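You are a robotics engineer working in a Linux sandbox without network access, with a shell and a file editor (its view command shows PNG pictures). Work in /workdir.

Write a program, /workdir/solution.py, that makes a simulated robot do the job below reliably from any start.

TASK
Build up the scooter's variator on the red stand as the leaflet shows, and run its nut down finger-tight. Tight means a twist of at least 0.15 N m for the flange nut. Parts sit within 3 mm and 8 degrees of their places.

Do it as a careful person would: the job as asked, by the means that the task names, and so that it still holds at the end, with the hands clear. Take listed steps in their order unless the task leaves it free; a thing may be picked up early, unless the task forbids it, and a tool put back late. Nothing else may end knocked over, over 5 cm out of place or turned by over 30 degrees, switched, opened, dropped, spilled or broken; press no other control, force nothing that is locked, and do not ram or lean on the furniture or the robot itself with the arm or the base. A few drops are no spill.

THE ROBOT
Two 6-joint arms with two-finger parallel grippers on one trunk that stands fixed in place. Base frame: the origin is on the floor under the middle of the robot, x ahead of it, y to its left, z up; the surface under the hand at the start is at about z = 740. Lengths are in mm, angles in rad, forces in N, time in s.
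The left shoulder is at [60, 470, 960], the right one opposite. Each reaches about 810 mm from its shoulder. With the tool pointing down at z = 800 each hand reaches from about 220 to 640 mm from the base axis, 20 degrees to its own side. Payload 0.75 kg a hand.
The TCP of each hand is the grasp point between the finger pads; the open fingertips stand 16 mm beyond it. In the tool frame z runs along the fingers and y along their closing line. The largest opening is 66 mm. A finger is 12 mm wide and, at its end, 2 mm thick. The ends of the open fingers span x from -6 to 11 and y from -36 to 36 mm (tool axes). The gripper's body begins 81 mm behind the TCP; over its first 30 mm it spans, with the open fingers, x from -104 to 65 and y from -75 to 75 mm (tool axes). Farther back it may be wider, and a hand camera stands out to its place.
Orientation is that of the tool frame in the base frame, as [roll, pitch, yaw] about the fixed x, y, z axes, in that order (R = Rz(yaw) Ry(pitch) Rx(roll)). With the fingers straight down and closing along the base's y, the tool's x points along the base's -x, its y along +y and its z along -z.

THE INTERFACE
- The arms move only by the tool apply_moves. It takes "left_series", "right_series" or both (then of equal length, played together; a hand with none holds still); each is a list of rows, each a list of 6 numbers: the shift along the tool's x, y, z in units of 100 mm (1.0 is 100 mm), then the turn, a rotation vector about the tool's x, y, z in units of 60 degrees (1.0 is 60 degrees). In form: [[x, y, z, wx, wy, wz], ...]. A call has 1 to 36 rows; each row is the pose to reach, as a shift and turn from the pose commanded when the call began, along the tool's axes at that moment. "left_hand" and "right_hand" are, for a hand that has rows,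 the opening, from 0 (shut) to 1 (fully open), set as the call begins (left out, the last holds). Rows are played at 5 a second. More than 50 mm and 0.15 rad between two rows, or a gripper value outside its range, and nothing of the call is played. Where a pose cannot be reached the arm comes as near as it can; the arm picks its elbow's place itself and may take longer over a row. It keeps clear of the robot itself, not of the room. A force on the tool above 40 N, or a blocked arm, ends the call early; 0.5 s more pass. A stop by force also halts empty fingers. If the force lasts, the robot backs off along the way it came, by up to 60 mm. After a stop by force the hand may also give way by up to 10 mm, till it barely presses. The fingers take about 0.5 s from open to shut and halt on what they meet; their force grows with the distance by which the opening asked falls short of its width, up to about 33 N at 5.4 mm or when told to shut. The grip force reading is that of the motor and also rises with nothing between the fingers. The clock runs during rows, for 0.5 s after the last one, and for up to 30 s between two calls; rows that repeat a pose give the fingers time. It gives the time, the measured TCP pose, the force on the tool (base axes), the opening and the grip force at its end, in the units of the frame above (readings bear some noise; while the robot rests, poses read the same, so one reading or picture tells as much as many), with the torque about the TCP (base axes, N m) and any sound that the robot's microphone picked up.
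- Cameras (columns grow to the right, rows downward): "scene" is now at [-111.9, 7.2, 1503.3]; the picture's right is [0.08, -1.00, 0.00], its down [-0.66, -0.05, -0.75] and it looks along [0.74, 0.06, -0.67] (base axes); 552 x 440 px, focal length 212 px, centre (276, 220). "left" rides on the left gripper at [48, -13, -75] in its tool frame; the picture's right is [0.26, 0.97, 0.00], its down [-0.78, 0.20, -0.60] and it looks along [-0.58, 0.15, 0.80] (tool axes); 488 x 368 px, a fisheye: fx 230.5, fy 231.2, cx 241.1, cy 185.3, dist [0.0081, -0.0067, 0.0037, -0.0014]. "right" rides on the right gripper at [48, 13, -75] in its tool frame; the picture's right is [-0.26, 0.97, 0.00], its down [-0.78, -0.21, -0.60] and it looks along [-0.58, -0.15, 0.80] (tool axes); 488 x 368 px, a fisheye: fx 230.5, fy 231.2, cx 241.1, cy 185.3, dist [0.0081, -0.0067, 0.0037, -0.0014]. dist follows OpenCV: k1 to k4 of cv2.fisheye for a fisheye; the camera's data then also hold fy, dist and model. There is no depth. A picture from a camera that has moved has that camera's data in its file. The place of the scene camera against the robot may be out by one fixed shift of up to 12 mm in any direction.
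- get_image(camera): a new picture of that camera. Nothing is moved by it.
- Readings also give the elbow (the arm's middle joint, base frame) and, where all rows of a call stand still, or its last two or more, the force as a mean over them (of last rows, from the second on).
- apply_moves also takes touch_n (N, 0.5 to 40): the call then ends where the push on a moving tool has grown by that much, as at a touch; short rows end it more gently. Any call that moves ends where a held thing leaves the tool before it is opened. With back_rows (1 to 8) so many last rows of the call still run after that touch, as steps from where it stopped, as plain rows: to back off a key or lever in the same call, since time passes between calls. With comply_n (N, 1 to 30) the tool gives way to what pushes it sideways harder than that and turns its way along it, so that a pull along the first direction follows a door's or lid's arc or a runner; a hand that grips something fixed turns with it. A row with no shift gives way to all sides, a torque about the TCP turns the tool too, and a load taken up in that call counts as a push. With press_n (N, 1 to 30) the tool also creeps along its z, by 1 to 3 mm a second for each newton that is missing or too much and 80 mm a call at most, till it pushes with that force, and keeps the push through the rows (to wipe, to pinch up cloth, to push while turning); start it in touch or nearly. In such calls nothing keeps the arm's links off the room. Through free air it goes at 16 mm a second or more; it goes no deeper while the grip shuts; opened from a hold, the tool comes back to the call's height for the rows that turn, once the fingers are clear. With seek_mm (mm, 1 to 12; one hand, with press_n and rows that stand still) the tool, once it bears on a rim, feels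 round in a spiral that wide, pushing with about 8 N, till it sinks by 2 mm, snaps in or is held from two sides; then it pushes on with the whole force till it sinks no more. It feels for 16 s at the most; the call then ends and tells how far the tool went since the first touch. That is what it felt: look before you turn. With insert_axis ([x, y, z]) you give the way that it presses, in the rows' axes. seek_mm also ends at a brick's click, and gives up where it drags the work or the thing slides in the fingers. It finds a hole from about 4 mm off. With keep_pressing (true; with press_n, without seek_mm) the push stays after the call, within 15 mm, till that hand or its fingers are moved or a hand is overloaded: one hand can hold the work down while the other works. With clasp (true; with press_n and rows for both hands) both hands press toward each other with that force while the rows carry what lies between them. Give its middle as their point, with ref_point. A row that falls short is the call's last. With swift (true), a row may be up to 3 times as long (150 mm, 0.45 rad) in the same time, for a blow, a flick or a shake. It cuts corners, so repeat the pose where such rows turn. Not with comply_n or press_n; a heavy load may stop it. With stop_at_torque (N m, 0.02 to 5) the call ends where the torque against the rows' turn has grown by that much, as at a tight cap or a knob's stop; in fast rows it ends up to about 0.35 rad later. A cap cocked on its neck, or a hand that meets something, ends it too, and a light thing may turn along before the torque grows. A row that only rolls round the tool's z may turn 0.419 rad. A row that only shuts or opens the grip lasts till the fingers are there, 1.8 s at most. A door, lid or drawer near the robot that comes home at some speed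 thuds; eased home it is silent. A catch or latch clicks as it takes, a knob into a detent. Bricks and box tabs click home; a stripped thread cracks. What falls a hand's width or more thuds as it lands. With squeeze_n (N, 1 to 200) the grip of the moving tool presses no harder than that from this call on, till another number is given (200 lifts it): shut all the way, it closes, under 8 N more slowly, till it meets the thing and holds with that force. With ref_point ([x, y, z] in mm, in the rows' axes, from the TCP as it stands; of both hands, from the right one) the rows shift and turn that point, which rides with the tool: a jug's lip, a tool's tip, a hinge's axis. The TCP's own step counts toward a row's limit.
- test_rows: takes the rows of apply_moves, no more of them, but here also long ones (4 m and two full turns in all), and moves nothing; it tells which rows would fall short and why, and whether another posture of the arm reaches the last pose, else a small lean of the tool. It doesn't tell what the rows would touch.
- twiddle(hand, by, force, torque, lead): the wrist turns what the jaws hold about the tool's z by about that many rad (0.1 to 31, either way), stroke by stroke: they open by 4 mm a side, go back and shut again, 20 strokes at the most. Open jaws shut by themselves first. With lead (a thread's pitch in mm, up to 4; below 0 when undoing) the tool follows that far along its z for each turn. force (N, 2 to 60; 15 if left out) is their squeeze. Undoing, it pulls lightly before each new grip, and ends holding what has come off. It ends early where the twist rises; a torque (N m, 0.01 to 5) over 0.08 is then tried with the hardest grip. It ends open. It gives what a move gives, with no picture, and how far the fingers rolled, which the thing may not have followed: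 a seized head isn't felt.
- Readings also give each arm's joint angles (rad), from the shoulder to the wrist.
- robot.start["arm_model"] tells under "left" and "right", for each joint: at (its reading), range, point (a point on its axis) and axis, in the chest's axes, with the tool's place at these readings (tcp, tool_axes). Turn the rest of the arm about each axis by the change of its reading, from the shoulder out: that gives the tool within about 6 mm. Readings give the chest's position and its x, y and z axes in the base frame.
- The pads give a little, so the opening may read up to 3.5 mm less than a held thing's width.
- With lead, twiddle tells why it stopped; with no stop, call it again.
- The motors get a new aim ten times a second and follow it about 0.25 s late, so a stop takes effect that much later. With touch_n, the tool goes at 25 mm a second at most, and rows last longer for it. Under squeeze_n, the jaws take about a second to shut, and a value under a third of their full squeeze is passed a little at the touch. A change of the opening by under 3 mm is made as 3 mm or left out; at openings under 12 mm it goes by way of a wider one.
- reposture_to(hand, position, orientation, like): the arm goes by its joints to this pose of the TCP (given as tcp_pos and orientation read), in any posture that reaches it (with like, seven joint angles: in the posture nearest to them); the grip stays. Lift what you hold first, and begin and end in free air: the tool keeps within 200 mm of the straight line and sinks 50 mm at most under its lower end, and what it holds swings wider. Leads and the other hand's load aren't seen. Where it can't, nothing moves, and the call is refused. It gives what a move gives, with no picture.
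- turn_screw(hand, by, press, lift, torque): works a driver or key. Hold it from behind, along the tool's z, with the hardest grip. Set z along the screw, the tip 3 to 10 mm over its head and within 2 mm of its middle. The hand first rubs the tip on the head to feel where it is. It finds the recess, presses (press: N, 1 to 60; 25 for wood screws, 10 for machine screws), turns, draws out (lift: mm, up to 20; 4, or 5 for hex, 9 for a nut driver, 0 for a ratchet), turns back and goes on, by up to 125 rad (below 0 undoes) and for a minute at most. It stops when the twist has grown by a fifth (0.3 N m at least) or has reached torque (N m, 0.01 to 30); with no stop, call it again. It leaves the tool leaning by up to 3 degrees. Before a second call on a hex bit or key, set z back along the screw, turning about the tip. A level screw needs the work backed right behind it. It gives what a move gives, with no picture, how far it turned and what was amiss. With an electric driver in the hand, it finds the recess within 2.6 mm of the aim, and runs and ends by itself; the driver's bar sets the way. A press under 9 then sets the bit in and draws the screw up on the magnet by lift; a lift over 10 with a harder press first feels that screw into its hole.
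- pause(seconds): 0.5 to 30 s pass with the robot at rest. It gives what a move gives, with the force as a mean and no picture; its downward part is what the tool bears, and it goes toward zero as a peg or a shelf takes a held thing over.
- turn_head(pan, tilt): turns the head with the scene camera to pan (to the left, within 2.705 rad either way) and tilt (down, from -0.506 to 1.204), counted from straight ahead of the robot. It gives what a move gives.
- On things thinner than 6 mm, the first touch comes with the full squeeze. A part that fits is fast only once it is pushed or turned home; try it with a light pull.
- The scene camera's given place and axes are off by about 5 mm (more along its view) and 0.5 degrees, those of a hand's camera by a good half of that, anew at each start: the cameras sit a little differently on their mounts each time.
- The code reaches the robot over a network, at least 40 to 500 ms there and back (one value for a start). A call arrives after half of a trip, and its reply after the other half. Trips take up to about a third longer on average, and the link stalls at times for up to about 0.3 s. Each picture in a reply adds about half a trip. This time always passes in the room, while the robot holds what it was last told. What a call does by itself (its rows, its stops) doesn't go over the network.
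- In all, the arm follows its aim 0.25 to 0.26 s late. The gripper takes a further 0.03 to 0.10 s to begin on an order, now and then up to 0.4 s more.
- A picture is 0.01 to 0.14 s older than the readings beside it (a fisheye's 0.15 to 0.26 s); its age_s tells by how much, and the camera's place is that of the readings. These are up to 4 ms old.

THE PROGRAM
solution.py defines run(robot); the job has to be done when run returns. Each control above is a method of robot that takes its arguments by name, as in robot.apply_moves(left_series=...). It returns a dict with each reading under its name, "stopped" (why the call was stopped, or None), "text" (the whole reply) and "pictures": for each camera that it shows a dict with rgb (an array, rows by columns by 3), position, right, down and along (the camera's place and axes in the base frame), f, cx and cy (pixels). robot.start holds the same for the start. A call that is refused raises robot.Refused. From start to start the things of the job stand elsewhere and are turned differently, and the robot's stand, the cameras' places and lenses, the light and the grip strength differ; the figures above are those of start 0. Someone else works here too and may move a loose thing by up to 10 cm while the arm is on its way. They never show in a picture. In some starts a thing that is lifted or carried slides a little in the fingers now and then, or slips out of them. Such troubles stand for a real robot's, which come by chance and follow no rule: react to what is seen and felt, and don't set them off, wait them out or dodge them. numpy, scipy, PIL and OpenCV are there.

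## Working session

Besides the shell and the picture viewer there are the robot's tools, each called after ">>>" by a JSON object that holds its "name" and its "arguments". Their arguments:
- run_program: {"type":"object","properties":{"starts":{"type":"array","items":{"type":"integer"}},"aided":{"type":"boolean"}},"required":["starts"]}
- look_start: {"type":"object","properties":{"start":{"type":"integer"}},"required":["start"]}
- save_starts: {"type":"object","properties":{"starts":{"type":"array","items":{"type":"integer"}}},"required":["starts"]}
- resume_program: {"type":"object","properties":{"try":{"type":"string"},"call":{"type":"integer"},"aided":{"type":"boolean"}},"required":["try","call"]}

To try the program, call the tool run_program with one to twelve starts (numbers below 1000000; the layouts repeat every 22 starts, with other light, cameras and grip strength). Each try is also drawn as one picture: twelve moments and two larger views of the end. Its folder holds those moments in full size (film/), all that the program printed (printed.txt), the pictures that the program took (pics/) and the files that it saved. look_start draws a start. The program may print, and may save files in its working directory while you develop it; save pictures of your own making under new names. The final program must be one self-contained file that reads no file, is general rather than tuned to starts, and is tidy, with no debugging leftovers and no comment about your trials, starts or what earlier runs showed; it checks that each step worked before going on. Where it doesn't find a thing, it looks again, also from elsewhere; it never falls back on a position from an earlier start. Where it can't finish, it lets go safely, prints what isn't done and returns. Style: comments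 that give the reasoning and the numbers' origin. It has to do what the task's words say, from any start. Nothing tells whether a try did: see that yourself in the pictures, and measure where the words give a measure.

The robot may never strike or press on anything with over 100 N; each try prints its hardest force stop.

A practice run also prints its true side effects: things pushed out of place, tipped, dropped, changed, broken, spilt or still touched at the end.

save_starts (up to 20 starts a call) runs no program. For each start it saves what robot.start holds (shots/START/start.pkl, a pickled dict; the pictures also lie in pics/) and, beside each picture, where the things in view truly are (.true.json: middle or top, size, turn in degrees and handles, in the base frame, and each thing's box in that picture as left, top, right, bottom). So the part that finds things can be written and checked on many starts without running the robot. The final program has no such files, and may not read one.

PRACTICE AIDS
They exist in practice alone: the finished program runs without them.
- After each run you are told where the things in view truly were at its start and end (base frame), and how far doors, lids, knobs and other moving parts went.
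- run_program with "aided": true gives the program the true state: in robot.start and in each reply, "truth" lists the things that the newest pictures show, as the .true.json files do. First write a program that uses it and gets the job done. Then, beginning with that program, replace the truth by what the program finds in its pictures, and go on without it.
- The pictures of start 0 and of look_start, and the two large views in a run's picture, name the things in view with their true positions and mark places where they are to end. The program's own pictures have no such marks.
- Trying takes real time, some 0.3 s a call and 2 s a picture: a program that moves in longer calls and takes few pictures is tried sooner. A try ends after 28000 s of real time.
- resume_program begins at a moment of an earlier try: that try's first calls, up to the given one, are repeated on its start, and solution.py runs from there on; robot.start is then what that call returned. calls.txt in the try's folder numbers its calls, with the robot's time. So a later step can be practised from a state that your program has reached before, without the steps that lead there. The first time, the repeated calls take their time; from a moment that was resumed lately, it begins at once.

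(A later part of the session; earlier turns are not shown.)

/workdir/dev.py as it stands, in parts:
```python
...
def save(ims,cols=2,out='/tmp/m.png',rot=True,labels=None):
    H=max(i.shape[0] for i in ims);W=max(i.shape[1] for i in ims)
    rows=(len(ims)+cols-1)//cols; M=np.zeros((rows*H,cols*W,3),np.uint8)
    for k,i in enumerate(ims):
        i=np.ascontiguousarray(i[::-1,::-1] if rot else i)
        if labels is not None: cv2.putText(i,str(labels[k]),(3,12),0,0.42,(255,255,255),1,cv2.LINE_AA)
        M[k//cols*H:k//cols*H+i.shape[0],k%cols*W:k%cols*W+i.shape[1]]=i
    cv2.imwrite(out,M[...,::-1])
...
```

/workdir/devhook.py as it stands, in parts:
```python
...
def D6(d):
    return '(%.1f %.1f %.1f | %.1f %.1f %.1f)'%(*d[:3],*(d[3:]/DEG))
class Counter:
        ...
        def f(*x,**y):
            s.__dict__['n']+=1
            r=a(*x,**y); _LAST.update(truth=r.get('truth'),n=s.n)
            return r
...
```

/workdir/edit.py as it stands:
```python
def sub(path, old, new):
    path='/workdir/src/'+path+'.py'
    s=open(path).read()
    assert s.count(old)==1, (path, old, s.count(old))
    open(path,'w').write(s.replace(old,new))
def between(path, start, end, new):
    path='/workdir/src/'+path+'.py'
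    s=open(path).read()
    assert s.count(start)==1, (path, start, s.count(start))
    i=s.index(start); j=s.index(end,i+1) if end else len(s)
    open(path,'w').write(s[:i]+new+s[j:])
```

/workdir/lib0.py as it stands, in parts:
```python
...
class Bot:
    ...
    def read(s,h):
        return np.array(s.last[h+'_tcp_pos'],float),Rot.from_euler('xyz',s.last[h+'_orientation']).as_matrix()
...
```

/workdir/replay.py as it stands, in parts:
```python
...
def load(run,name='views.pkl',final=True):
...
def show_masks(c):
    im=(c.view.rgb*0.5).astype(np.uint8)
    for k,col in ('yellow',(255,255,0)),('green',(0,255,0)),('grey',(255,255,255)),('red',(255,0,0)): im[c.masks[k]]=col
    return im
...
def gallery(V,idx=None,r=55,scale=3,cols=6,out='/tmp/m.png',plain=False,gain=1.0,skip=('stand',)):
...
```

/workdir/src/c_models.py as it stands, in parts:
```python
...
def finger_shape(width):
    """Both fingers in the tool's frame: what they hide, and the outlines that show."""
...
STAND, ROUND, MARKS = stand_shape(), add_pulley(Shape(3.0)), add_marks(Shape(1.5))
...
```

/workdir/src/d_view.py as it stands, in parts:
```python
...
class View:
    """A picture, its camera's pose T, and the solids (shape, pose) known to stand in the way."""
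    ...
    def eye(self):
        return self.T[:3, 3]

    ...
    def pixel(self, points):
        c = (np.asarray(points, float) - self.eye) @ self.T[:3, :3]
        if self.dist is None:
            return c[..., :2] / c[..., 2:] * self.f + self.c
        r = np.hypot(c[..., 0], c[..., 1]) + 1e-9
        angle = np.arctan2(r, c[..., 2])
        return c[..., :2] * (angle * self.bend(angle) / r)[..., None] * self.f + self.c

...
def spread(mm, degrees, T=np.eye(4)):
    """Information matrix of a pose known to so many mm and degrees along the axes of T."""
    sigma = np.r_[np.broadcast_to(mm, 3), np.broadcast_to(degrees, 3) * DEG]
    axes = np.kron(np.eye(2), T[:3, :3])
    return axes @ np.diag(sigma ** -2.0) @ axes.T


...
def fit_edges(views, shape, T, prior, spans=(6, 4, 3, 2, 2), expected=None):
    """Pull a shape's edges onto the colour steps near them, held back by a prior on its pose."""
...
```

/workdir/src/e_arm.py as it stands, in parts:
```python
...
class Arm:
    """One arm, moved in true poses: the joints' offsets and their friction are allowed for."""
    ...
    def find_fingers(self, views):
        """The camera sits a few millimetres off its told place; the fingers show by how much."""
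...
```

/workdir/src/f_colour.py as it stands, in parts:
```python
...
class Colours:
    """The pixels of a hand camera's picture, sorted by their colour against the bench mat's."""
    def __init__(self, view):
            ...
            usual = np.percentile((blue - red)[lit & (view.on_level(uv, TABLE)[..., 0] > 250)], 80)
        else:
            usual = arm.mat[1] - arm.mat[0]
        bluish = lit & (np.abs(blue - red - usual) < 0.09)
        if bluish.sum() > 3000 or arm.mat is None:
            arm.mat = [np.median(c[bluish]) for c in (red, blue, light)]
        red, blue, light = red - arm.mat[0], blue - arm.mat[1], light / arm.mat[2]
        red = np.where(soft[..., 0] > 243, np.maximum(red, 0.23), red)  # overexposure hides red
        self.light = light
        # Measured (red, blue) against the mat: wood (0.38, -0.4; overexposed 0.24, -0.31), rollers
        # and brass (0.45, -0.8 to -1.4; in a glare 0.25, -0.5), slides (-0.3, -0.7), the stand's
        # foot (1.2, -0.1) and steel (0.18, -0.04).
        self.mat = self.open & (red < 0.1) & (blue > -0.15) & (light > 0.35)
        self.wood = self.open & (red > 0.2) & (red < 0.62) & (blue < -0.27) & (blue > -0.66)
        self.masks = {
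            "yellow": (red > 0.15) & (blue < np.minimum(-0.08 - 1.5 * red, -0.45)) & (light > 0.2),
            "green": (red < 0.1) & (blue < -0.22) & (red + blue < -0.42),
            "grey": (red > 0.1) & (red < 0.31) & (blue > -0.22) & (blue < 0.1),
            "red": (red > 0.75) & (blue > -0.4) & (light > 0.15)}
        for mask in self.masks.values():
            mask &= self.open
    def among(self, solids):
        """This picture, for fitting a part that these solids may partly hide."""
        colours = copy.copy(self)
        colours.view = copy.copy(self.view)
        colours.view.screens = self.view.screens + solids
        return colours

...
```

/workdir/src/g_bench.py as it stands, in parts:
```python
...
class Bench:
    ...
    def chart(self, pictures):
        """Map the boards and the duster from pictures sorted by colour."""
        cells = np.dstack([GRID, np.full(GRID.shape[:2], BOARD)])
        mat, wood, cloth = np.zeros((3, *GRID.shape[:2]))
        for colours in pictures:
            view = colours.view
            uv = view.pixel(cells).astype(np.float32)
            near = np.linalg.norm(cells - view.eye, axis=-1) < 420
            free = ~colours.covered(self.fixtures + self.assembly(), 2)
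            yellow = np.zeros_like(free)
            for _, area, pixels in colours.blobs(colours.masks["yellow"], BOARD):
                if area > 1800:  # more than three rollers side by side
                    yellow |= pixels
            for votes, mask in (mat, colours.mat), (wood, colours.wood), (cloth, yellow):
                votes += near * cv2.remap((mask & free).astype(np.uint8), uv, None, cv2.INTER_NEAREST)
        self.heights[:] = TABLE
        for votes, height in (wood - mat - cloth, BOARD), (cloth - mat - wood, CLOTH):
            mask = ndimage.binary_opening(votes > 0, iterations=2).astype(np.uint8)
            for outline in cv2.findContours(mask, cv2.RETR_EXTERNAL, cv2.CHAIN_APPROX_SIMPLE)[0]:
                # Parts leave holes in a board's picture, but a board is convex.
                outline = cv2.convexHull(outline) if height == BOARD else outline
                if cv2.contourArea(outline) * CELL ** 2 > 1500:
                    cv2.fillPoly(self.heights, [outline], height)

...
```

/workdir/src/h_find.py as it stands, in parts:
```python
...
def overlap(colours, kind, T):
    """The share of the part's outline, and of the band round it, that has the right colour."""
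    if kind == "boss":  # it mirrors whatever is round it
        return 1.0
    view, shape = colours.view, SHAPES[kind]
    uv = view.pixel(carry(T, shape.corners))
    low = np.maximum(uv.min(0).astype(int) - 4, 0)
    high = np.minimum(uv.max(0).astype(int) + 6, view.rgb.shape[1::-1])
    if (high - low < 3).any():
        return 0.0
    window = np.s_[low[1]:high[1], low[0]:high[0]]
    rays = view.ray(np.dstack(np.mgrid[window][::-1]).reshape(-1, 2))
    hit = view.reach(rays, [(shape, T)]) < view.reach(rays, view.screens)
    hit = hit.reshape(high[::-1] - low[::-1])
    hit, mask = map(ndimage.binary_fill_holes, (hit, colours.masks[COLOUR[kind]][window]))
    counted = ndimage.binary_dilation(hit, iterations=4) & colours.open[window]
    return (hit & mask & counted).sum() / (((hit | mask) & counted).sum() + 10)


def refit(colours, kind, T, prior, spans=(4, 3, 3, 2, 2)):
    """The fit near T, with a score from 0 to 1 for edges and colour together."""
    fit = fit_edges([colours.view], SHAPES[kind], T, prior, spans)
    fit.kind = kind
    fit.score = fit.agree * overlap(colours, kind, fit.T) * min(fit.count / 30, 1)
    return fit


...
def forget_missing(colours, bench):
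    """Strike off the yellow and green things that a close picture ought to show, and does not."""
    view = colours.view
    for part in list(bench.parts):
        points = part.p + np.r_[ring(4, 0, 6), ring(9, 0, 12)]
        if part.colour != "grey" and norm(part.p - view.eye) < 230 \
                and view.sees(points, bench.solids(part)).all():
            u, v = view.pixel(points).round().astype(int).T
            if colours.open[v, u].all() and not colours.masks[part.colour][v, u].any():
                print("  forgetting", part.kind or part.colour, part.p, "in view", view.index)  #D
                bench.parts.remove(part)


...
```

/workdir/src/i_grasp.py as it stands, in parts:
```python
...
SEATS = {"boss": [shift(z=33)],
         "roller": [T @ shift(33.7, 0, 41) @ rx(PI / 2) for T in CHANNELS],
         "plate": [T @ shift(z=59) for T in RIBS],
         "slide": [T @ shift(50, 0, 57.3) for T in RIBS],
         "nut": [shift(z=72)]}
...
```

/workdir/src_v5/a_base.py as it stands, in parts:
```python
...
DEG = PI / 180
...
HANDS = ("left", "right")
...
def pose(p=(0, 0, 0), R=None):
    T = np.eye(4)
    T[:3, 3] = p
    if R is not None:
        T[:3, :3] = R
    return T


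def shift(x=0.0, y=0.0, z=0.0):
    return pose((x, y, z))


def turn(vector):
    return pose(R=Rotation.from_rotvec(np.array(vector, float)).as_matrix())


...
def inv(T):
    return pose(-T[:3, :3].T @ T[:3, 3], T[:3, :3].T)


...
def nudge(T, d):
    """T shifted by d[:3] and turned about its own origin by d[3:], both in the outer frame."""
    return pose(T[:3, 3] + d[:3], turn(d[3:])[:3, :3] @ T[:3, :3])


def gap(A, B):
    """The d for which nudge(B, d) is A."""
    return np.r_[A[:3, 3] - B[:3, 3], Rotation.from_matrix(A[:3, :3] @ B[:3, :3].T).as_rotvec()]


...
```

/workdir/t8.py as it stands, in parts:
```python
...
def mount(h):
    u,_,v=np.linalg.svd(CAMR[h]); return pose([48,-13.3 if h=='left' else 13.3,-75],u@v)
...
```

View /tmp/m.png

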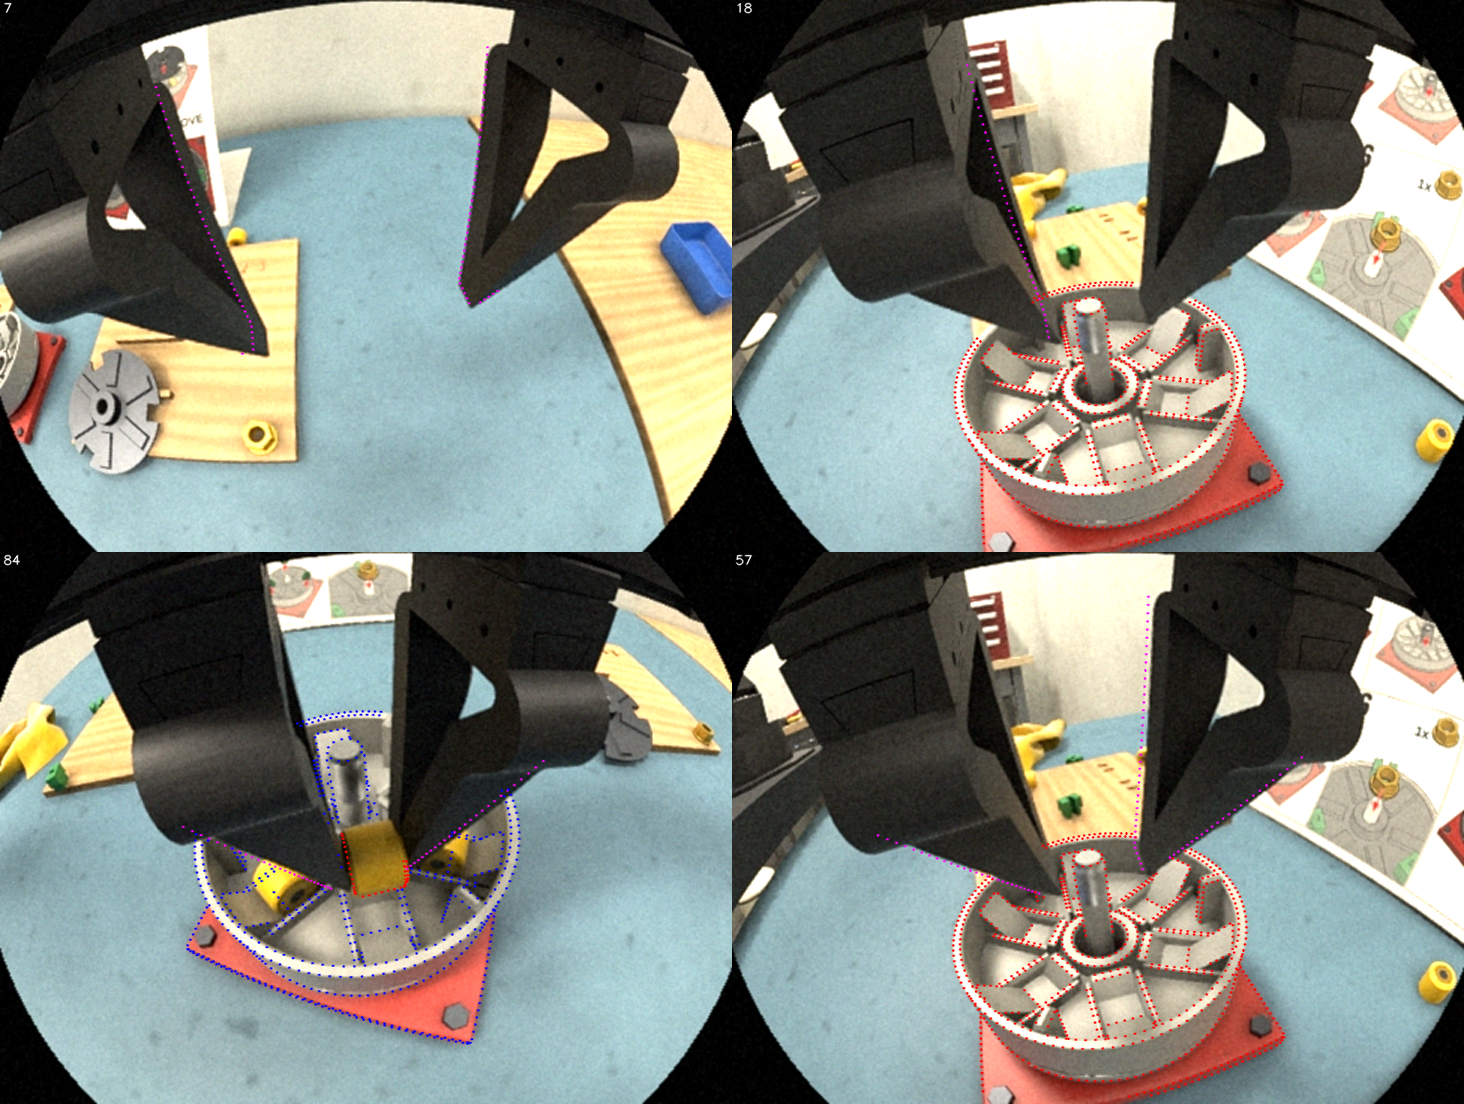

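```bash
cd /workdir && cat > t51.py <<'EOF'
exec(open('/workdir/replay.py').read())
arms,V=load('031_start142')
for v in V[6:12]+[V[84],V[18]]:
    plain, shape = View(v.picture, v.arm.told_mount), finger_shape(v.width)
    t=time.time()
    F=[fit_edges([plain], shape, shift(x, y, z), spread(4, 0.25),(12, 8, 6, 4, 3, 2), np.eye(4)) for x in (-8,-4, 0, 4,8) for y in (-8,-4, 0, 4,8) for z in (-6,0,6)]
    F.sort(key=lambda f:-f.agree)
    print(v.index, [('%.2f'%f.agree, f.count, D6(gap(f.T,np.eye(4)))) for f in F[:1]], sum(f.agree>0.93 for f in F), time.time()-t)
EOF
python3 t51.py; grep -h "fingers \[" runs/02[3-9]*/printed.txt runs/03*/printed.txt | cut -c1-60 | sed 's/np.float32//g' | sort -u | head -70
```

```text
6 [('0.99', 136, '(-8.6 -2.8 8.5 | -0.1 -0.0 -0.1)')] 3 0.579068660736084
7 [('0.99', 136, '(-8.5 -2.8 8.4 | -0.1 -0.0 -0.1)')] 3 0.5836915969848633
8 [('0.98', 136, '(-8.6 -2.8 8.5 | -0.1 -0.0 -0.1)')] 4 0.5717897415161133
9 [('0.92', 136, '(-8.5 -2.8 8.4 | -0.0 -0.0 -0.1)')] 0 0.5631206035614014
10 [('0.96', 136, '(-8.5 -2.8 8.5 | -0.1 0.0 -0.1)')] 2 0.565331220626831
11 [('0.99', 136, '(-8.5 -2.8 8.5 | -0.1 -0.0 -0.1)')] 3 0.5713233947753906
84 [('0.83', 96, '(-6.5 -2.1 3.5 | -0.1 -0.1 0.1)')] 0 0.532006025314331
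18 [('0.92', 125, '(-9.0 -2.9 9.3 | -0.0 -0.1 -0.1)')] 0 0.5508115291595459
left fingers [ 0.2  1.9 -2.4  0.1  0.3 -0.1] [(1.0
left fingers [ 0.9  1.9 -0.4  0.2 -0.  -0.2] [(0.9
left fingers [ 0.9  1.9 -0.4  0.3 -0.  -0.2] [(0.9
left fingers [ 1.2 -3.1 -0.1  0.3  0.1 -0.1] [(1.0
left fingers [ 1.3 -0.8  2.7  0.1  0.1 -0.1] [(0.9
left fingers [ 1.3 -0.8  2.8  0.1  0.1 -0.1] [(0.9
left fingers [ 1.7 -3.5 -1.2 -0.   0.3  0. ] [(0.9
left fingers [ 3.7  0.9 -7.8  0.2  0.1 -0.1] [(0.9
left fingers [-0.2  0.7  0.1 -0.   0.1  0.3] [(0.9
left fingers [-0.2  3.7 -0.5  0.1  0.1  0. ] [(0.9
left fingers [-0.3 -1.5 -1.7  0.1 -0.1  0.3] [(0.9
left fingers [-0.4  0.3  1.3  0.1  0.3  0.1] [(1.0
left fingers [-0.7 -0.6  0.4 -0.1  0.   0.1] [(1.0
left fingers [-0.7 -0.6 -1.8  0.1  0.4 -0.1] [(0.9
left fingers [-0.9 -1.3 -3.4  0.3  0.3  0.1] [(1.0
left fingers [-1.1 -2.5 -4.8  0.  -0.1 -0.1] [(1.0
left fingers [-1.1 -2.5 -4.8 -0.  -0.1 -0.1] [(0.9
left fingers [-1.7  0.9  1.8  0.1  0.1  0.1] [(0.9
left fingers [-1.8  0.9  1.5  0.2  0.1  0.1] [(0.9
left fingers [-2.1  2.5  4.2  0.   0.3  0.2] [(1.0
left fingers [-2.6  0.6  0.6  0.1 -0.1 -0. ] [(0.9
left fingers [-2.7  0.1  1.   0.2  0.1  0.1] [(0.9
left fingers [-2.7  0.1  1.   0.2  0.1  0.1] [(1.0
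left fingers [-3.   0.3 -2.7  0.1  0.1 -0.1] [(0.9
left fingers [-3.5 -2.8  5.3  0.5  0.  -0.2] [(0.9
left fingers [-4.  -2.2  4.1 -0.1  0.  -0.1] [(1.0
left fingers [-4.9  3.1  5.   0.1  0.  -0.3] [(0.9
left fingers [-7.7 -1.4  7.   0.   0.2  0. ] [(0.7
right fingers [ 0.  -0.9  7.3  0.1  0.2 -0. ] [(1.
right fingers [ 0.3 -1.3  1.9 -0.1  0.2  0.1] [(0.
right fingers [ 0.6  0.6  6.8 -0.   0.2 -0.2] [(0.
right fingers [ 0.8  3.9  1.5 -0.1  0.2 -0.1] [(1.
right fingers [ 2.8  1.4 -2.4  0.1  0.  -0.2] [(0.
right fingers [ 2.9  1.4 -2.5  0.1  0.  -0.2] [(1.
right fingers [ 3.2  1.4  0.5  0.1  0.3 -0.2] [(1.
right fingers [ 3.2 -0.5 -3.2 -0.   0.  -0.1] [(0.
right fingers [ 3.2 -0.5 -3.2 -0.   0.  -0.1] [(1.
right fingers [ 3.4  1.9  4.4 -0.1  0.2 -0. ] [(1.
right fingers [ 3.9  0.1 -3.4 -0.2  0.3 -0.1] [(1.
right fingers [ 4.5  0.9  0.5  0.   0.1 -0.1] [(1.
right fingers [-0.1 -1.   1.5  0.2  0.3 -0.4] [(0.
right fingers [-0.2 -0.3 -0.5 -0.1  0.2 -0.2] [(1.
right fingers [-0.2 -1.1  1.5  0.2  0.3 -0.4] [(1.
right fingers [-1.7 -0.9  5.3 -0.1  0.1 -0.2] [(0.
right fingers [-2.  -2.4  3.2 -0.1 -0.1  0.3] [(1.
right fingers [-2.1 -0.6  1.6 -0.2  0.2  0.1] [(0.
right fingers [-2.1 -2.9  4.6  0.   0.2 -0. ] [(0.
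right fingers [-2.2  1.   2.   0.1  0.3 -0.3] [(1.
right fingers [-2.8  1.3  1.2  0.2  0.1 -0.2] [(1.
right fingers [-3.3 -0.3  2.6 -0.1  0.2 -0. ] [(0.
right fingers [-3.5 -5.9  4.5  0.1  0.3 -0.1] [(1.
right fingers [-3.6  2.1  7.4  0.1  0.2  0.1] [(0.
right fingers [-5.3  0.6  6.  -0.1  0.3  0.3] [(1.
right fingers [-5.5 -2.7  8.1 -0.3  0.2  0.1] [(0.
right fingers [-6.1  0.2  1.2 -0.1  0.1  0.9] [(0.
```

```bash
cd /workdir && grep -l "fingers \[-7.7" runs/*/printed.txt; grep -h "fingers \[-7.7" runs/*/printed.txt | sed 's/np.float32//g'; cat > /tmp/p.py <<'EOF'
exec(open('/workdir/edit.py').read())
between('e_arm', "    def find_fingers(self, views):", "\n\nclass HandView", '''    def find_fingers(self, views):
        """The camera sits off its told place, most of all along its view; the fingers show how far."""
        axes = self.told_mount
        starts = [pose(axes[:3, :3] @ d) for d in
                  itertools.product((-5, 0, 5), (-5, 0, 5), range(-18, 19, 3))]
        fits = []
        for view in views:
            plain, shape = View(view.picture, axes), finger_shape(view.width)
            fits.append(max((fit_edges([plain], shape, T, spread((4, 4, 8), 0.25, axes),
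                                       (12, 8, 6, 4, 3, 2), np.eye(4)) for T in starts),
                            key=lambda fit: fit.agree))
        good = max(fit.agree for fit in fits) - 0.05
        d = np.median([gap(fit.T, np.eye(4)) for fit in fits if fit.agree > good], 0)
        self.mount = inv(nudge(np.eye(4), d)) @ self.told_mount
        print(self.hand, "fingers", d * [1, 1, 1, 57, 57, 57], [round(float(f.agree), 2) for f in fits])  #D
''')
EOF
python3 /tmp/p.py; cat > t51.py <<'EOF'
exec(open('/workdir/replay.py').read())
rng=np.random.default_rng(0)
for run in sys.argv[1:]:
  arms,V=load(run)
  for h in HANDS:
    a=arms[h]; vs=[v for v in V[:12] if v.arm is a]
    t=time.time(); Arm.find_fingers(a,vs); true=a.mount.copy(); print('time',time.time()-t)
    for k in range(4):
        d=rng.normal(size=3)*[3.5,3.5,8]
        a.told_mount=true@shift(*d)@turn(rng.normal(size=3)*0.25*DEG)
        import io,contextlib
        with contextlib.redirect_stdout(io.StringIO()): Arm.find_fingers(a,vs[:3])
        print('   ',d.round(1),D6(gap(a.mount,true)))
EOF
python3 t51.py 031_start142 031_start148 031_start141
```

```text
runs/025_start127/printed.txt
left fingers [-7.7 -1.4  7.   0.   0.2  0. ] [(0.71), (0.99), (0.79), (0.71), (0.98), (0.64)]
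left fingers [-1.68  0.87  1.83  0.09  0.09  0.08] [0.99, 1.0, 1.0, 0.98, 0.99, 1.0]
time 5.300419569015503
    [ 0.4 -0.5  5.1] (0.0 0.0 0.0 | 0.0 -0.0 0.0)
    [ 4.6  3.3 -5.6] (0.1 -0.0 0.1 | -0.0 -0.1 -0.0)
    [ -8.1  -0.8 -10. ] (0.1 -0.0 0.1 | -0.0 -0.1 -0.0)
    [ 1.4  3.6 -1. ] (-0.0 0.1 -0.1 | 0.0 0.1 0.0)
right fingers [-8.55 -2.77  8.5  -0.09 -0.02 -0.1 ] [0.99, 0.99, 0.98, 0.92, 0.96, 0.99]
time 4.972858428955078
    [ 3.2  0.3 -5.9] (0.0 0.2 0.1 | 0.1 -0.1 0.1)
    [-3.5 -0.7 -1.3] (-0.0 0.1 -0.0 | 0.0 0.0 0.0)
    [-2.3 -0.5  6.3] (-0.2 0.3 -0.1 | 0.1 0.1 0.1)
    [4.7 2.7 2.1] (0.1 -0.1 0.0 | -0.1 -0.1 -0.0)
left fingers [-0.68 -0.65 -1.83  0.1   0.38 -0.08] [0.98, 1.0, 0.99, 0.98, 0.95, 1.0]
time 5.038061618804932
    [6.3 4.6 2.9] (0.2 0.0 0.2 | -0.0 -0.2 0.0)
    [-4.5  1.4  3.4] (0.1 0.2 0.0 | 0.1 -0.1 0.1)
    [-1.5 -4.1 13.9] (0.1 -0.0 0.2 | -0.0 -0.1 -0.0)
    [5.5 4.6 5.1] (0.2 -0.0 0.2 | -0.0 -0.2 -0.0)
right fingers [ 3.2   1.41  0.52  0.09  0.33 -0.19] [1.0, 1.0, 1.0, 0.97, 0.96, 0.98]
time 5.335545063018799
    [ 3.5 -2.2 14.6] (0.1 0.2 0.2 | 0.1 -0.2 0.1)
    [0.2 7.  1.5] (0.1 0.1 0.1 | 0.0 -0.1 0.0)
    [-4.5  2.2  4.6] (0.0 0.1 0.0 | 0.0 -0.0 0.1)
    [-1.   5.5 -3.5] (0.1 0.0 0.1 | -0.0 -0.1 0.0)
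left fingers [-0.15  3.69 -0.49  0.13  0.08  0.04] [0.99, 1.0, 0.99, 0.97, 0.98, 1.0]
time 5.044309377670288
    [  0.6  -2.  -10.7] (0.1 -0.2 0.2 | -0.1 -0.1 -0.1)
    [-0.6 -3.8  7. ] (0.1 0.0 0.1 | -0.0 -0.1 0.0)
    [-7.9  1.4 -4.7] (0.0 -0.0 0.0 | -0.0 -0.0 -0.0)
    [ 2.4 -2.7 11.4] (-0.1 -0.2 0.1 | -0.1 0.0 -0.1)
right fingers [-2.76  1.34  1.19  0.17  0.05 -0.16] [1.0, 0.99, 1.0, 0.99, 1.0, 0.99]
time 5.486556053161621
    [2.8 3.  0.6] (0.1 0.0 0.1 | 0.0 -0.1 0.0)
    [-5.   0.9 -4.5] (0.0 0.2 0.1 | 0.1 -0.1 0.1)
    [ 1.3  4.6 -0.1] (0.0 -0.3 -0.1 | -0.1 0.0 -0.1)
    [-8.3  4.3  2.7] (0.0 -0.1 -0.0 | -0.1 -0.0 -0.0)
```

```bash
cd /workdir && cat > t52.py <<'EOF'
exec(open('/workdir/replay.py').read())
arms,V=load('031_start148')
ims=[];lab=[]
for v in V[:40]: 
    c=Colours(v)
    if v.index in (7,33,34,35):
        ims+= [v.rgb.astype(np.uint8),show_masks(c)]; lab+=[v.index]*2
    if v.index in (0,6,7,33,34): print(v.index,v.arm.hand,v.arm.mat)
save(ims,4,labels=lab)
EOF
python3 t52.py
```

```text
0 left [np.float32(-0.21761322), np.float32(0.09164047), np.float32(121.8314)]
6 right [np.float32(-0.22526574), np.float32(0.11923671), np.float32(133.71115)]
7 right [np.float32(-0.2325437), np.float32(0.12555552), np.float32(115.11502)]
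33 left [np.float32(-0.21017933), np.float32(0.09040165), np.float32(92.512375)]
34 left [np.float32(-0.21732903), np.float32(0.09421635), np.float32(101.459724)]
```

View /tmp/m.png

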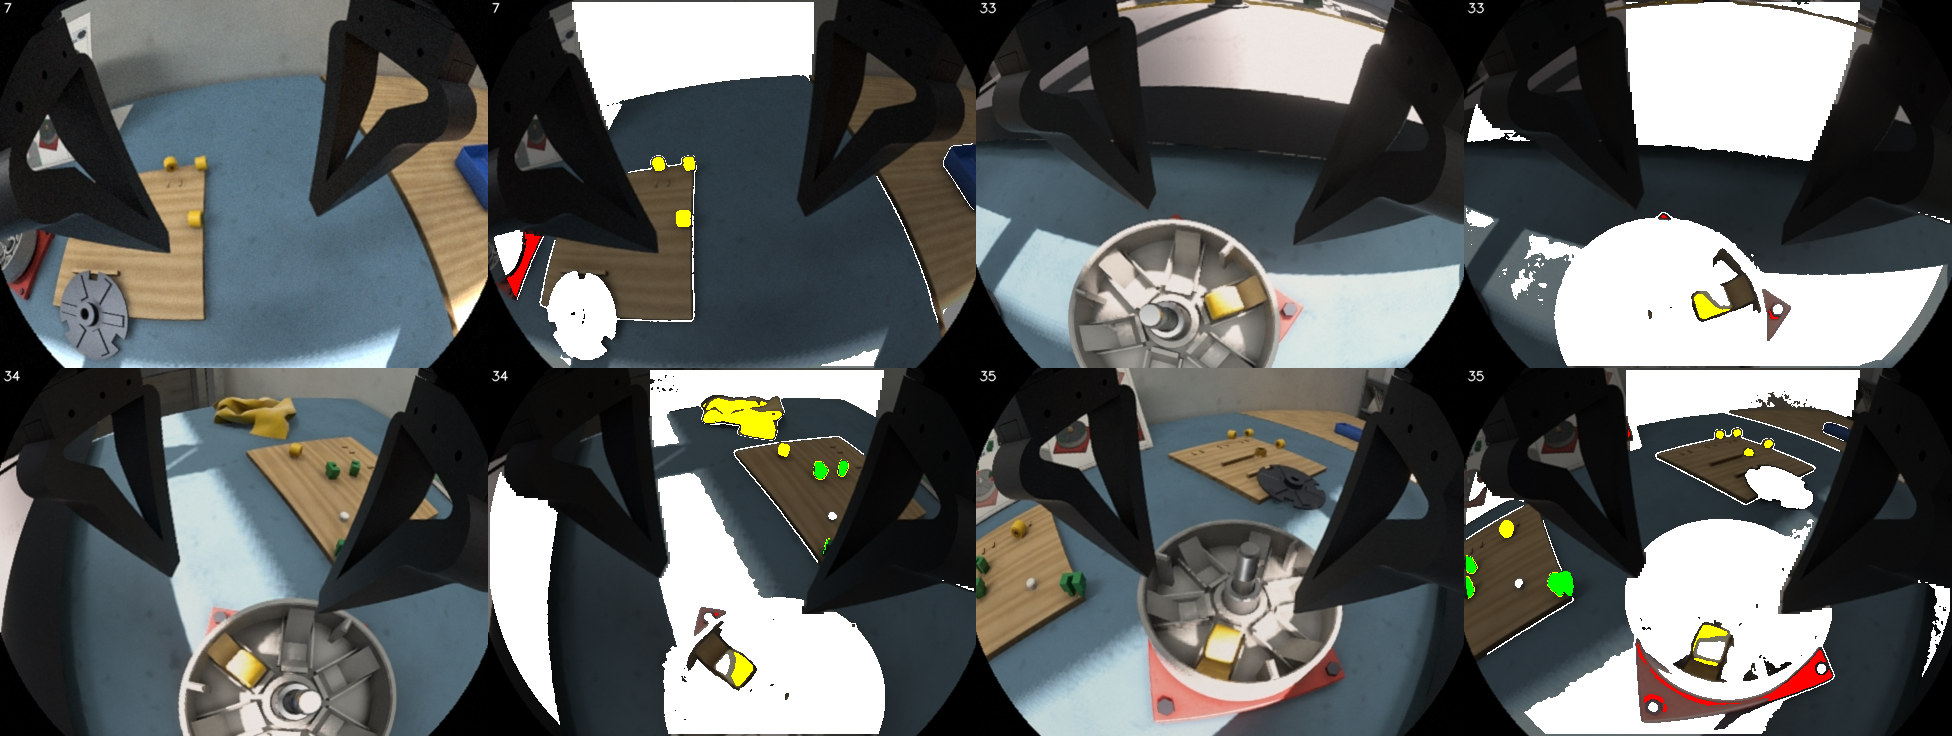

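```bash
cd /workdir && cat > t52.py <<'EOF'
exec(open('/workdir/replay.py').read())
arms,V=load('031_start148')
idx=[v.index for v in V if any(k=='roller' for k,_,_ in v.marks)]
print(idx)
ims,lab=gallery(V,idx[:36],r=40,scale=2.5,cols=9,plain=False,out=None)
save(ims,9,labels=lab)
v=V[33]; m=[x for x in v.marks if x[0]=='roller'][0]; c=v.pixel((v.T@m[1])[:3,3]).astype(int)
for dy in (-10,0,10): print([tuple(v.rgb[c[1]+dy,c[0]+dx].astype(int).tolist()) for dx in range(-30,31,5)])
print([tuple(v.rgb[60,dx].astype(int).tolist()) for dx in range(20,480,40)])
EOF
python3 t52.py
```

```text
[27, 28, 29, 30, 31, 32, 33, 34, 37, 38, 39, 40, 41, 42, 43, 44, 48, 49, 50, 51, 52, 53, 55, 56, 57, 58, 59, 60, 61, 62, 64, 83, 85, 86, 87, 88, 90, 91, 92, 93, 94, 95, 96, 97, 98, 99, 101, 104, 105, 106, 107, 108, 110, 132, 133, 137, 139, 140, 141, 142, 143, 144, 146, 149, 152, 154, 155, 156, 157, 158, 159, 160, 162, 167, 274, 278, 281, 283, 285, 287, 309, 377, 379, 382, 405, 409, 411, 563, 567]
[(94, 92, 87), (102, 100, 92), (218, 209, 202), (116, 105, 95), (107, 92, 68), (156, 128, 57), (198, 166, 57), (228, 186, 56), (173, 135, 32), (80, 64, 33), (119, 115, 106), (54, 47, 40), (234, 225, 218)]
[(162, 136, 96), (145, 119, 81), (120, 95, 61), (238, 230, 214), (236, 229, 210), (237, 230, 200), (236, 228, 161), (236, 222, 115), (233, 194, 63), (162, 126, 37), (59, 47, 33), (237, 229, 224), (227, 217, 208)]
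[(161, 134, 88), (158, 131, 87), (142, 113, 73), (135, 110, 74), (236, 229, 222), (237, 231, 224), (237, 229, 219), (237, 229, 193), (238, 230, 163), (189, 170, 112), (148, 138, 127), (236, 229, 224), (149, 140, 132)]
[(215, 230, 228), (215, 229, 228), (216, 230, 228), (222, 231, 227), (166, 115, 115), (184, 161, 107), (115, 108, 101), (83, 84, 86), (172, 164, 155), (85, 80, 74), (189, 214, 218), (105, 128, 140)]
```

View /tmp/m.png

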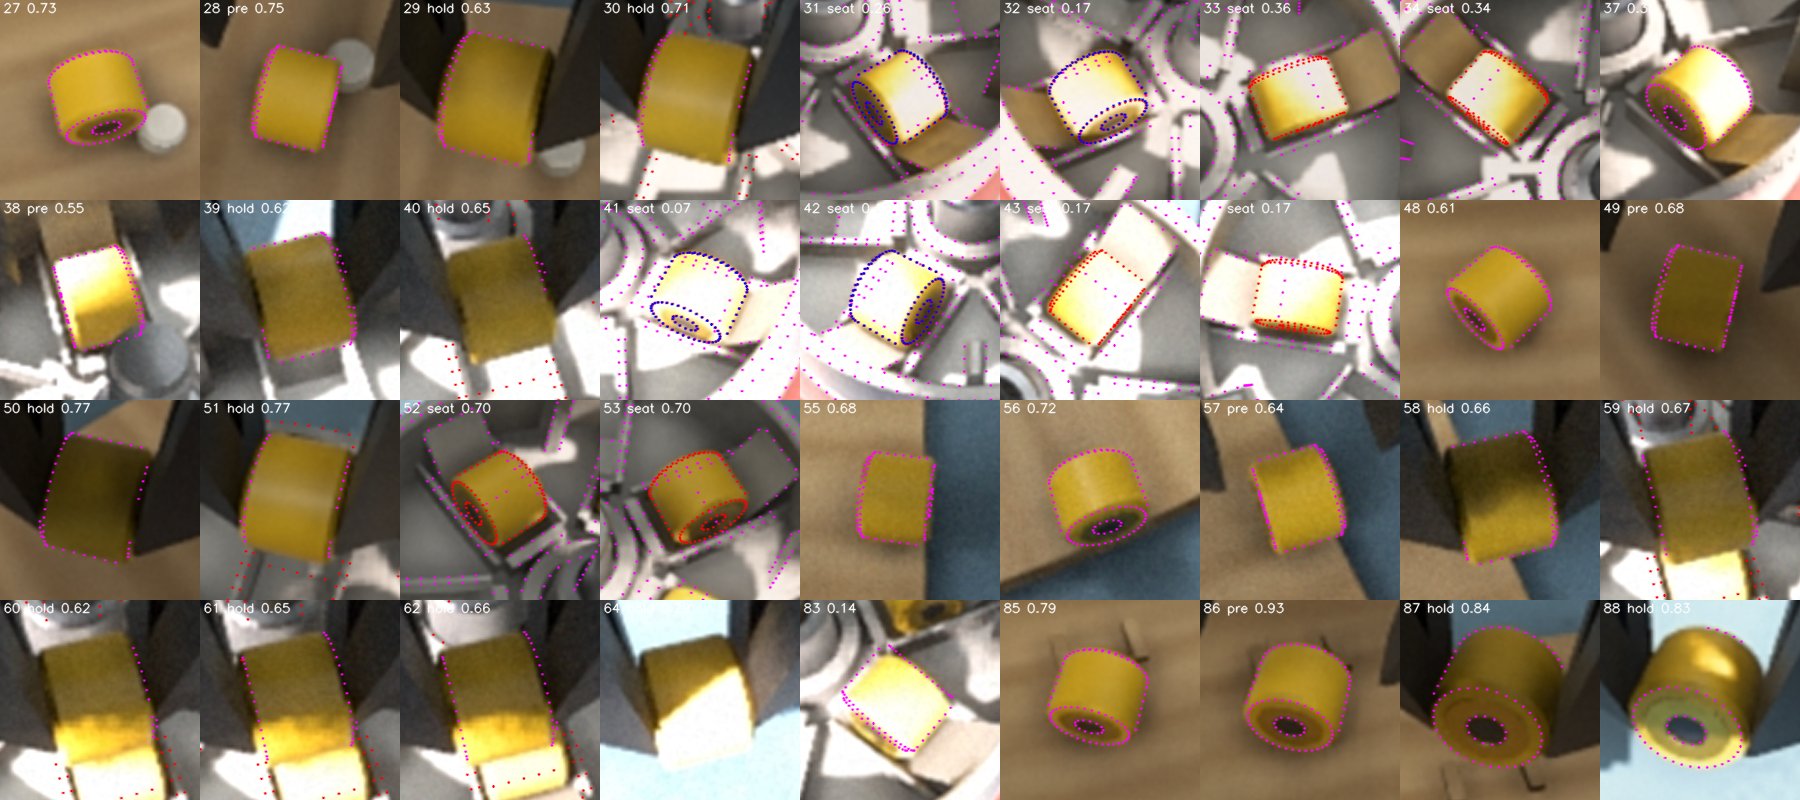

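```bash
cd /workdir && ls runs/031_start148 runs/031_start148/film shots/1000 shots/1000/pics | head -60; cat > t53.py <<'EOF'
import glob,cv2,numpy as np,re
seen={}
for f in sorted(glob.glob('/workdir/runs/*/film/*')):
    s=int(re.search(r'start(\d+)',f).group(1))
    if s not in seen: seen[s]=f
for f in sorted(glob.glob('/workdir/shots/*/pics/*scene.png')):
    seen.setdefault(int(f.split('/')[3]),f)
print(len(seen))
ims=[]
for s,f in sorted(seen.items()):
    im=cv2.imread(f); h,w=im.shape[:2]
    im=cv2.resize(im[int(h*.42):int(h*.85),int(w*.2):int(w*.8)],(200,115),interpolation=cv2.INTER_AREA); cv2.putText(im,str(s),(2,12),0,0.45,(0,0,255),1); ims.append(im)
while len(ims)%9: ims.append(ims[0]*0)
cv2.imwrite('/tmp/m.png',np.vstack([np.hstack(ims[i:i+9]) for i in range(0,len(ims),9)]))
EOF
python3 t53.py
```

```text
runs/031_start148:
boss1.ck
calls.txt
film
film.png
lags.pkl
pics
printed.txt
roller0.ck
roller1.ck
roller2.ck
solution.py
survey.ck
views.pkl

runs/031_start148/film:
00_0s.png
01_85s.png
02_161s.png
03_331s.png
04_646s.png
05_894s.png
06_1234s.png
07_1525s.png
08_2085s.png
09_2854s.png
10_3170s.png
11_3614s.png

shots/1000:
pics
start.pkl

shots/1000/pics:
000_left.json
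000_left.png
000_left.true.json
000_right.json
000_right.png
000_right.true.json
000_scene.json
000_scene.png
000_scene.true.json
74
```

View /tmp/m.png

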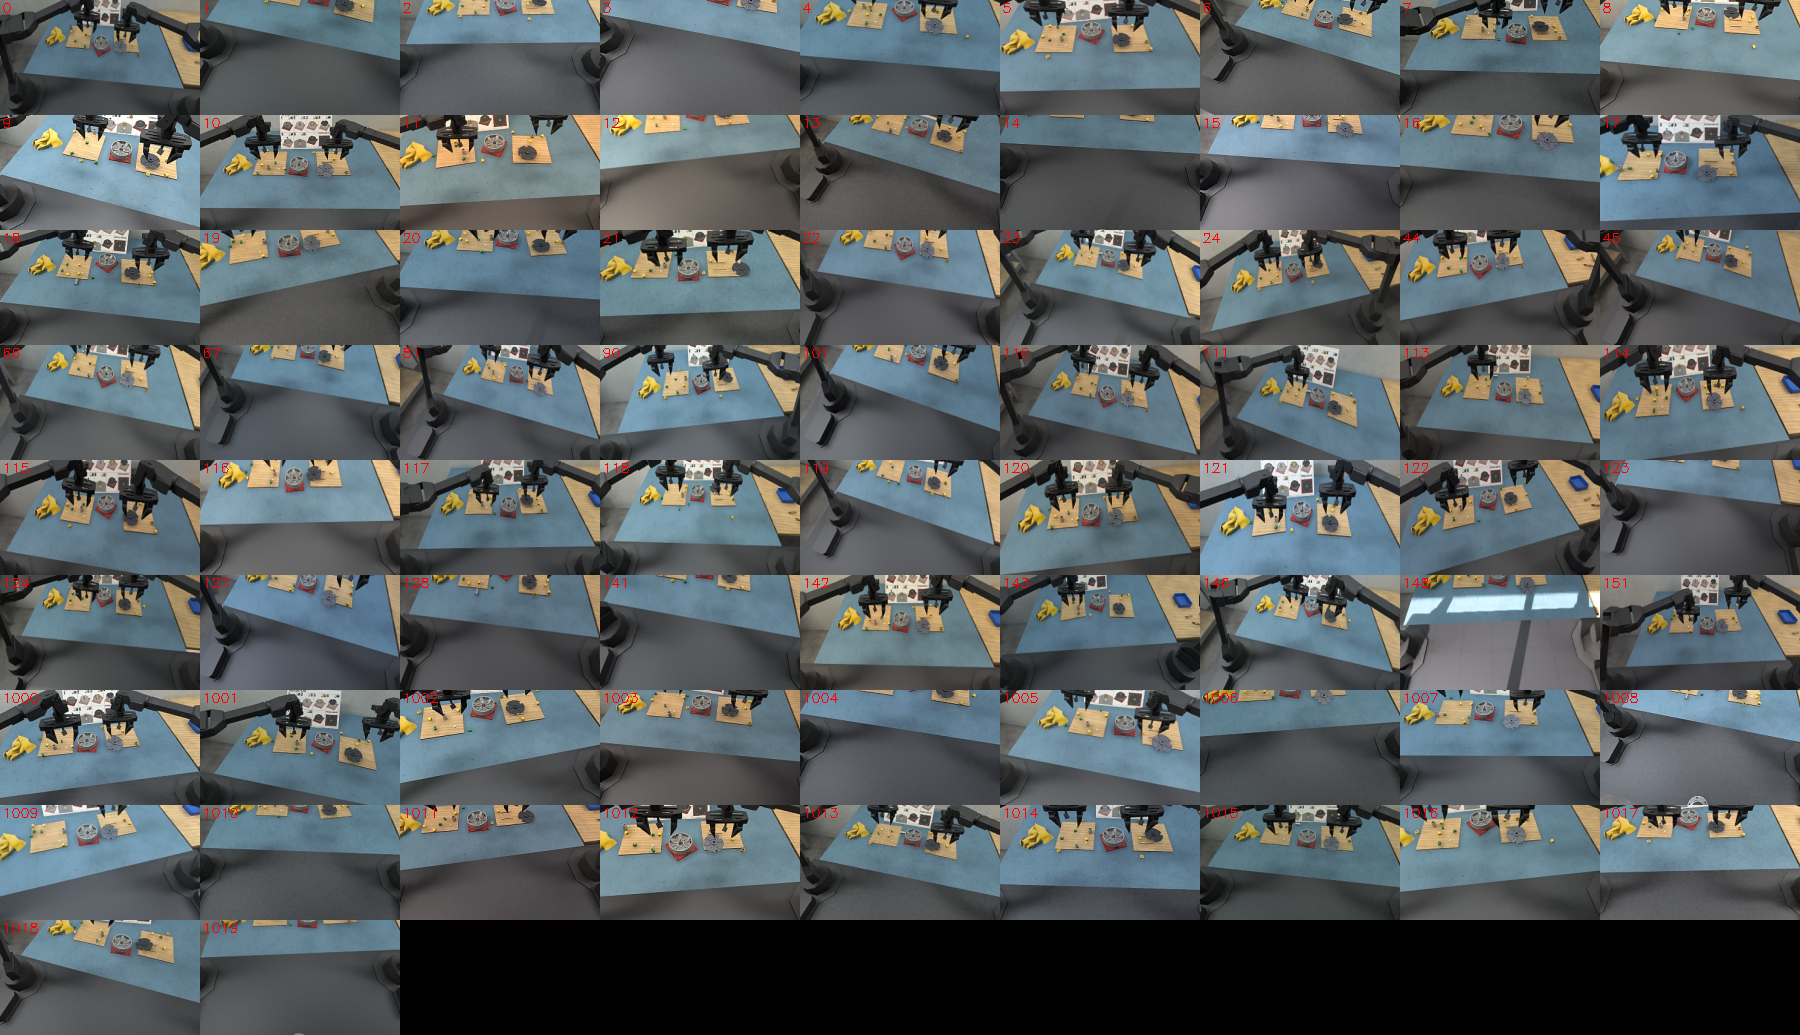

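```bash
cd /workdir && cat > /tmp/p.py <<'EOF'
exec(open('/workdir/edit.py').read())
sub('f_colour', """        self.light = light
""", """        self.light = light
        # In a patch of sunlight all colours are washed out to the camera's white.
        white = max(np.percentile(soft[..., 1], 99.8), 200)
        self.glare = (soft[..., 1] > 0.9 * white) & (light > 1.7)
""")
sub('h_find', """    counted = ndimage.binary_dilation(hit, iterations=4)""", """    mask = np.where(colours.glare[window], hit, mask)
    counted = ndimage.binary_dilation(hit, iterations=4)""")
sub('h_find', """            if colours.open[v, u].all() and not colours.masks[part.colour][v, u].any():""",
"""            if colours.open[v, u].all() and not (colours.masks[part.colour] | colours.glare)[v, u].any():""")
EOF
python3 /tmp/p.py; cat > t54.py <<'EOF'
exec(open('/workdir/replay.py').read())
for run in sys.argv[1:]:
  arms,V=load(run); out=[]
  for v in V[:12]: Colours(v)
  for v in V:
    m=[x for x in v.marks if x[0]=='roller' and x[2].startswith('seat')]; s=[x for x in v.marks if x[0]=='stand']
    if m and s:
        stand=v.T@s[-1][1]; c=Colours(v); c=c.among([(STAND,stand)])
        f=refit(c,'roller',v.T@m[-1][1],spread(0.5,1),(2,2))
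        e=[refit(c,'roller',stand@T,spread(1.2,4),(3,3,2,2)) for T in SEATS['roller']]
        out.append('%d %s>%.2f %s'%(v.index,m[-1][2][5:],f.score,sorted(round(float(x.score),2) for x in e)[::-1][:4]))
    if len(out)>17: break
  print(run,*out,sep='\n  ')
EOF
python3 t54.py 031_start148
```

```text
031_start148
  31 0.25>0.57 [0.59, 0.24, 0.01, 0.0]
  32 0.15>0.50 [0.52, 0.14, 0.13, 0.0]
  33 0.36>0.76 [0.75, 0.15, 0.05, 0.0]
  34 0.34>0.64 [0.64, 0.15, 0.0, 0.0]
  41 0.07>0.60 [0.49, 0.14, 0.08, 0.0]
  42 0.17>0.61 [0.36, 0.11, 0.06, 0.0]
  43 0.17>0.72 [0.38, 0.14, 0.0, 0.0]
  44 0.17>0.53 [0.28, 0.11, 0.08, 0.01]
  52 0.70>0.69 [0.67, 0.48, 0.04, 0.0]
  53 0.70>0.69 [0.69, 0.48, 0.13, 0.13]
  95 0.08>0.46 [0.71, 0.58, 0.56, 0.16]
  96 0.28>0.61 [0.64, 0.5, 0.32, 0.1]
  97 0.14>0.62 [0.61, 0.61, 0.58, 0.2]
  98 0.16>0.45 [0.74, 0.61, 0.13, 0.0]
  143 0.69>0.68 [0.71, 0.68, 0.38, 0.03]
  144 0.67>0.67 [0.65, 0.51, 0.35, 0.29]
  157 0.10>0.59 [0.77, 0.55, 0.51, 0.13]
  158 0.14>0.52 [0.71, 0.7, 0.57, 0.14]
```

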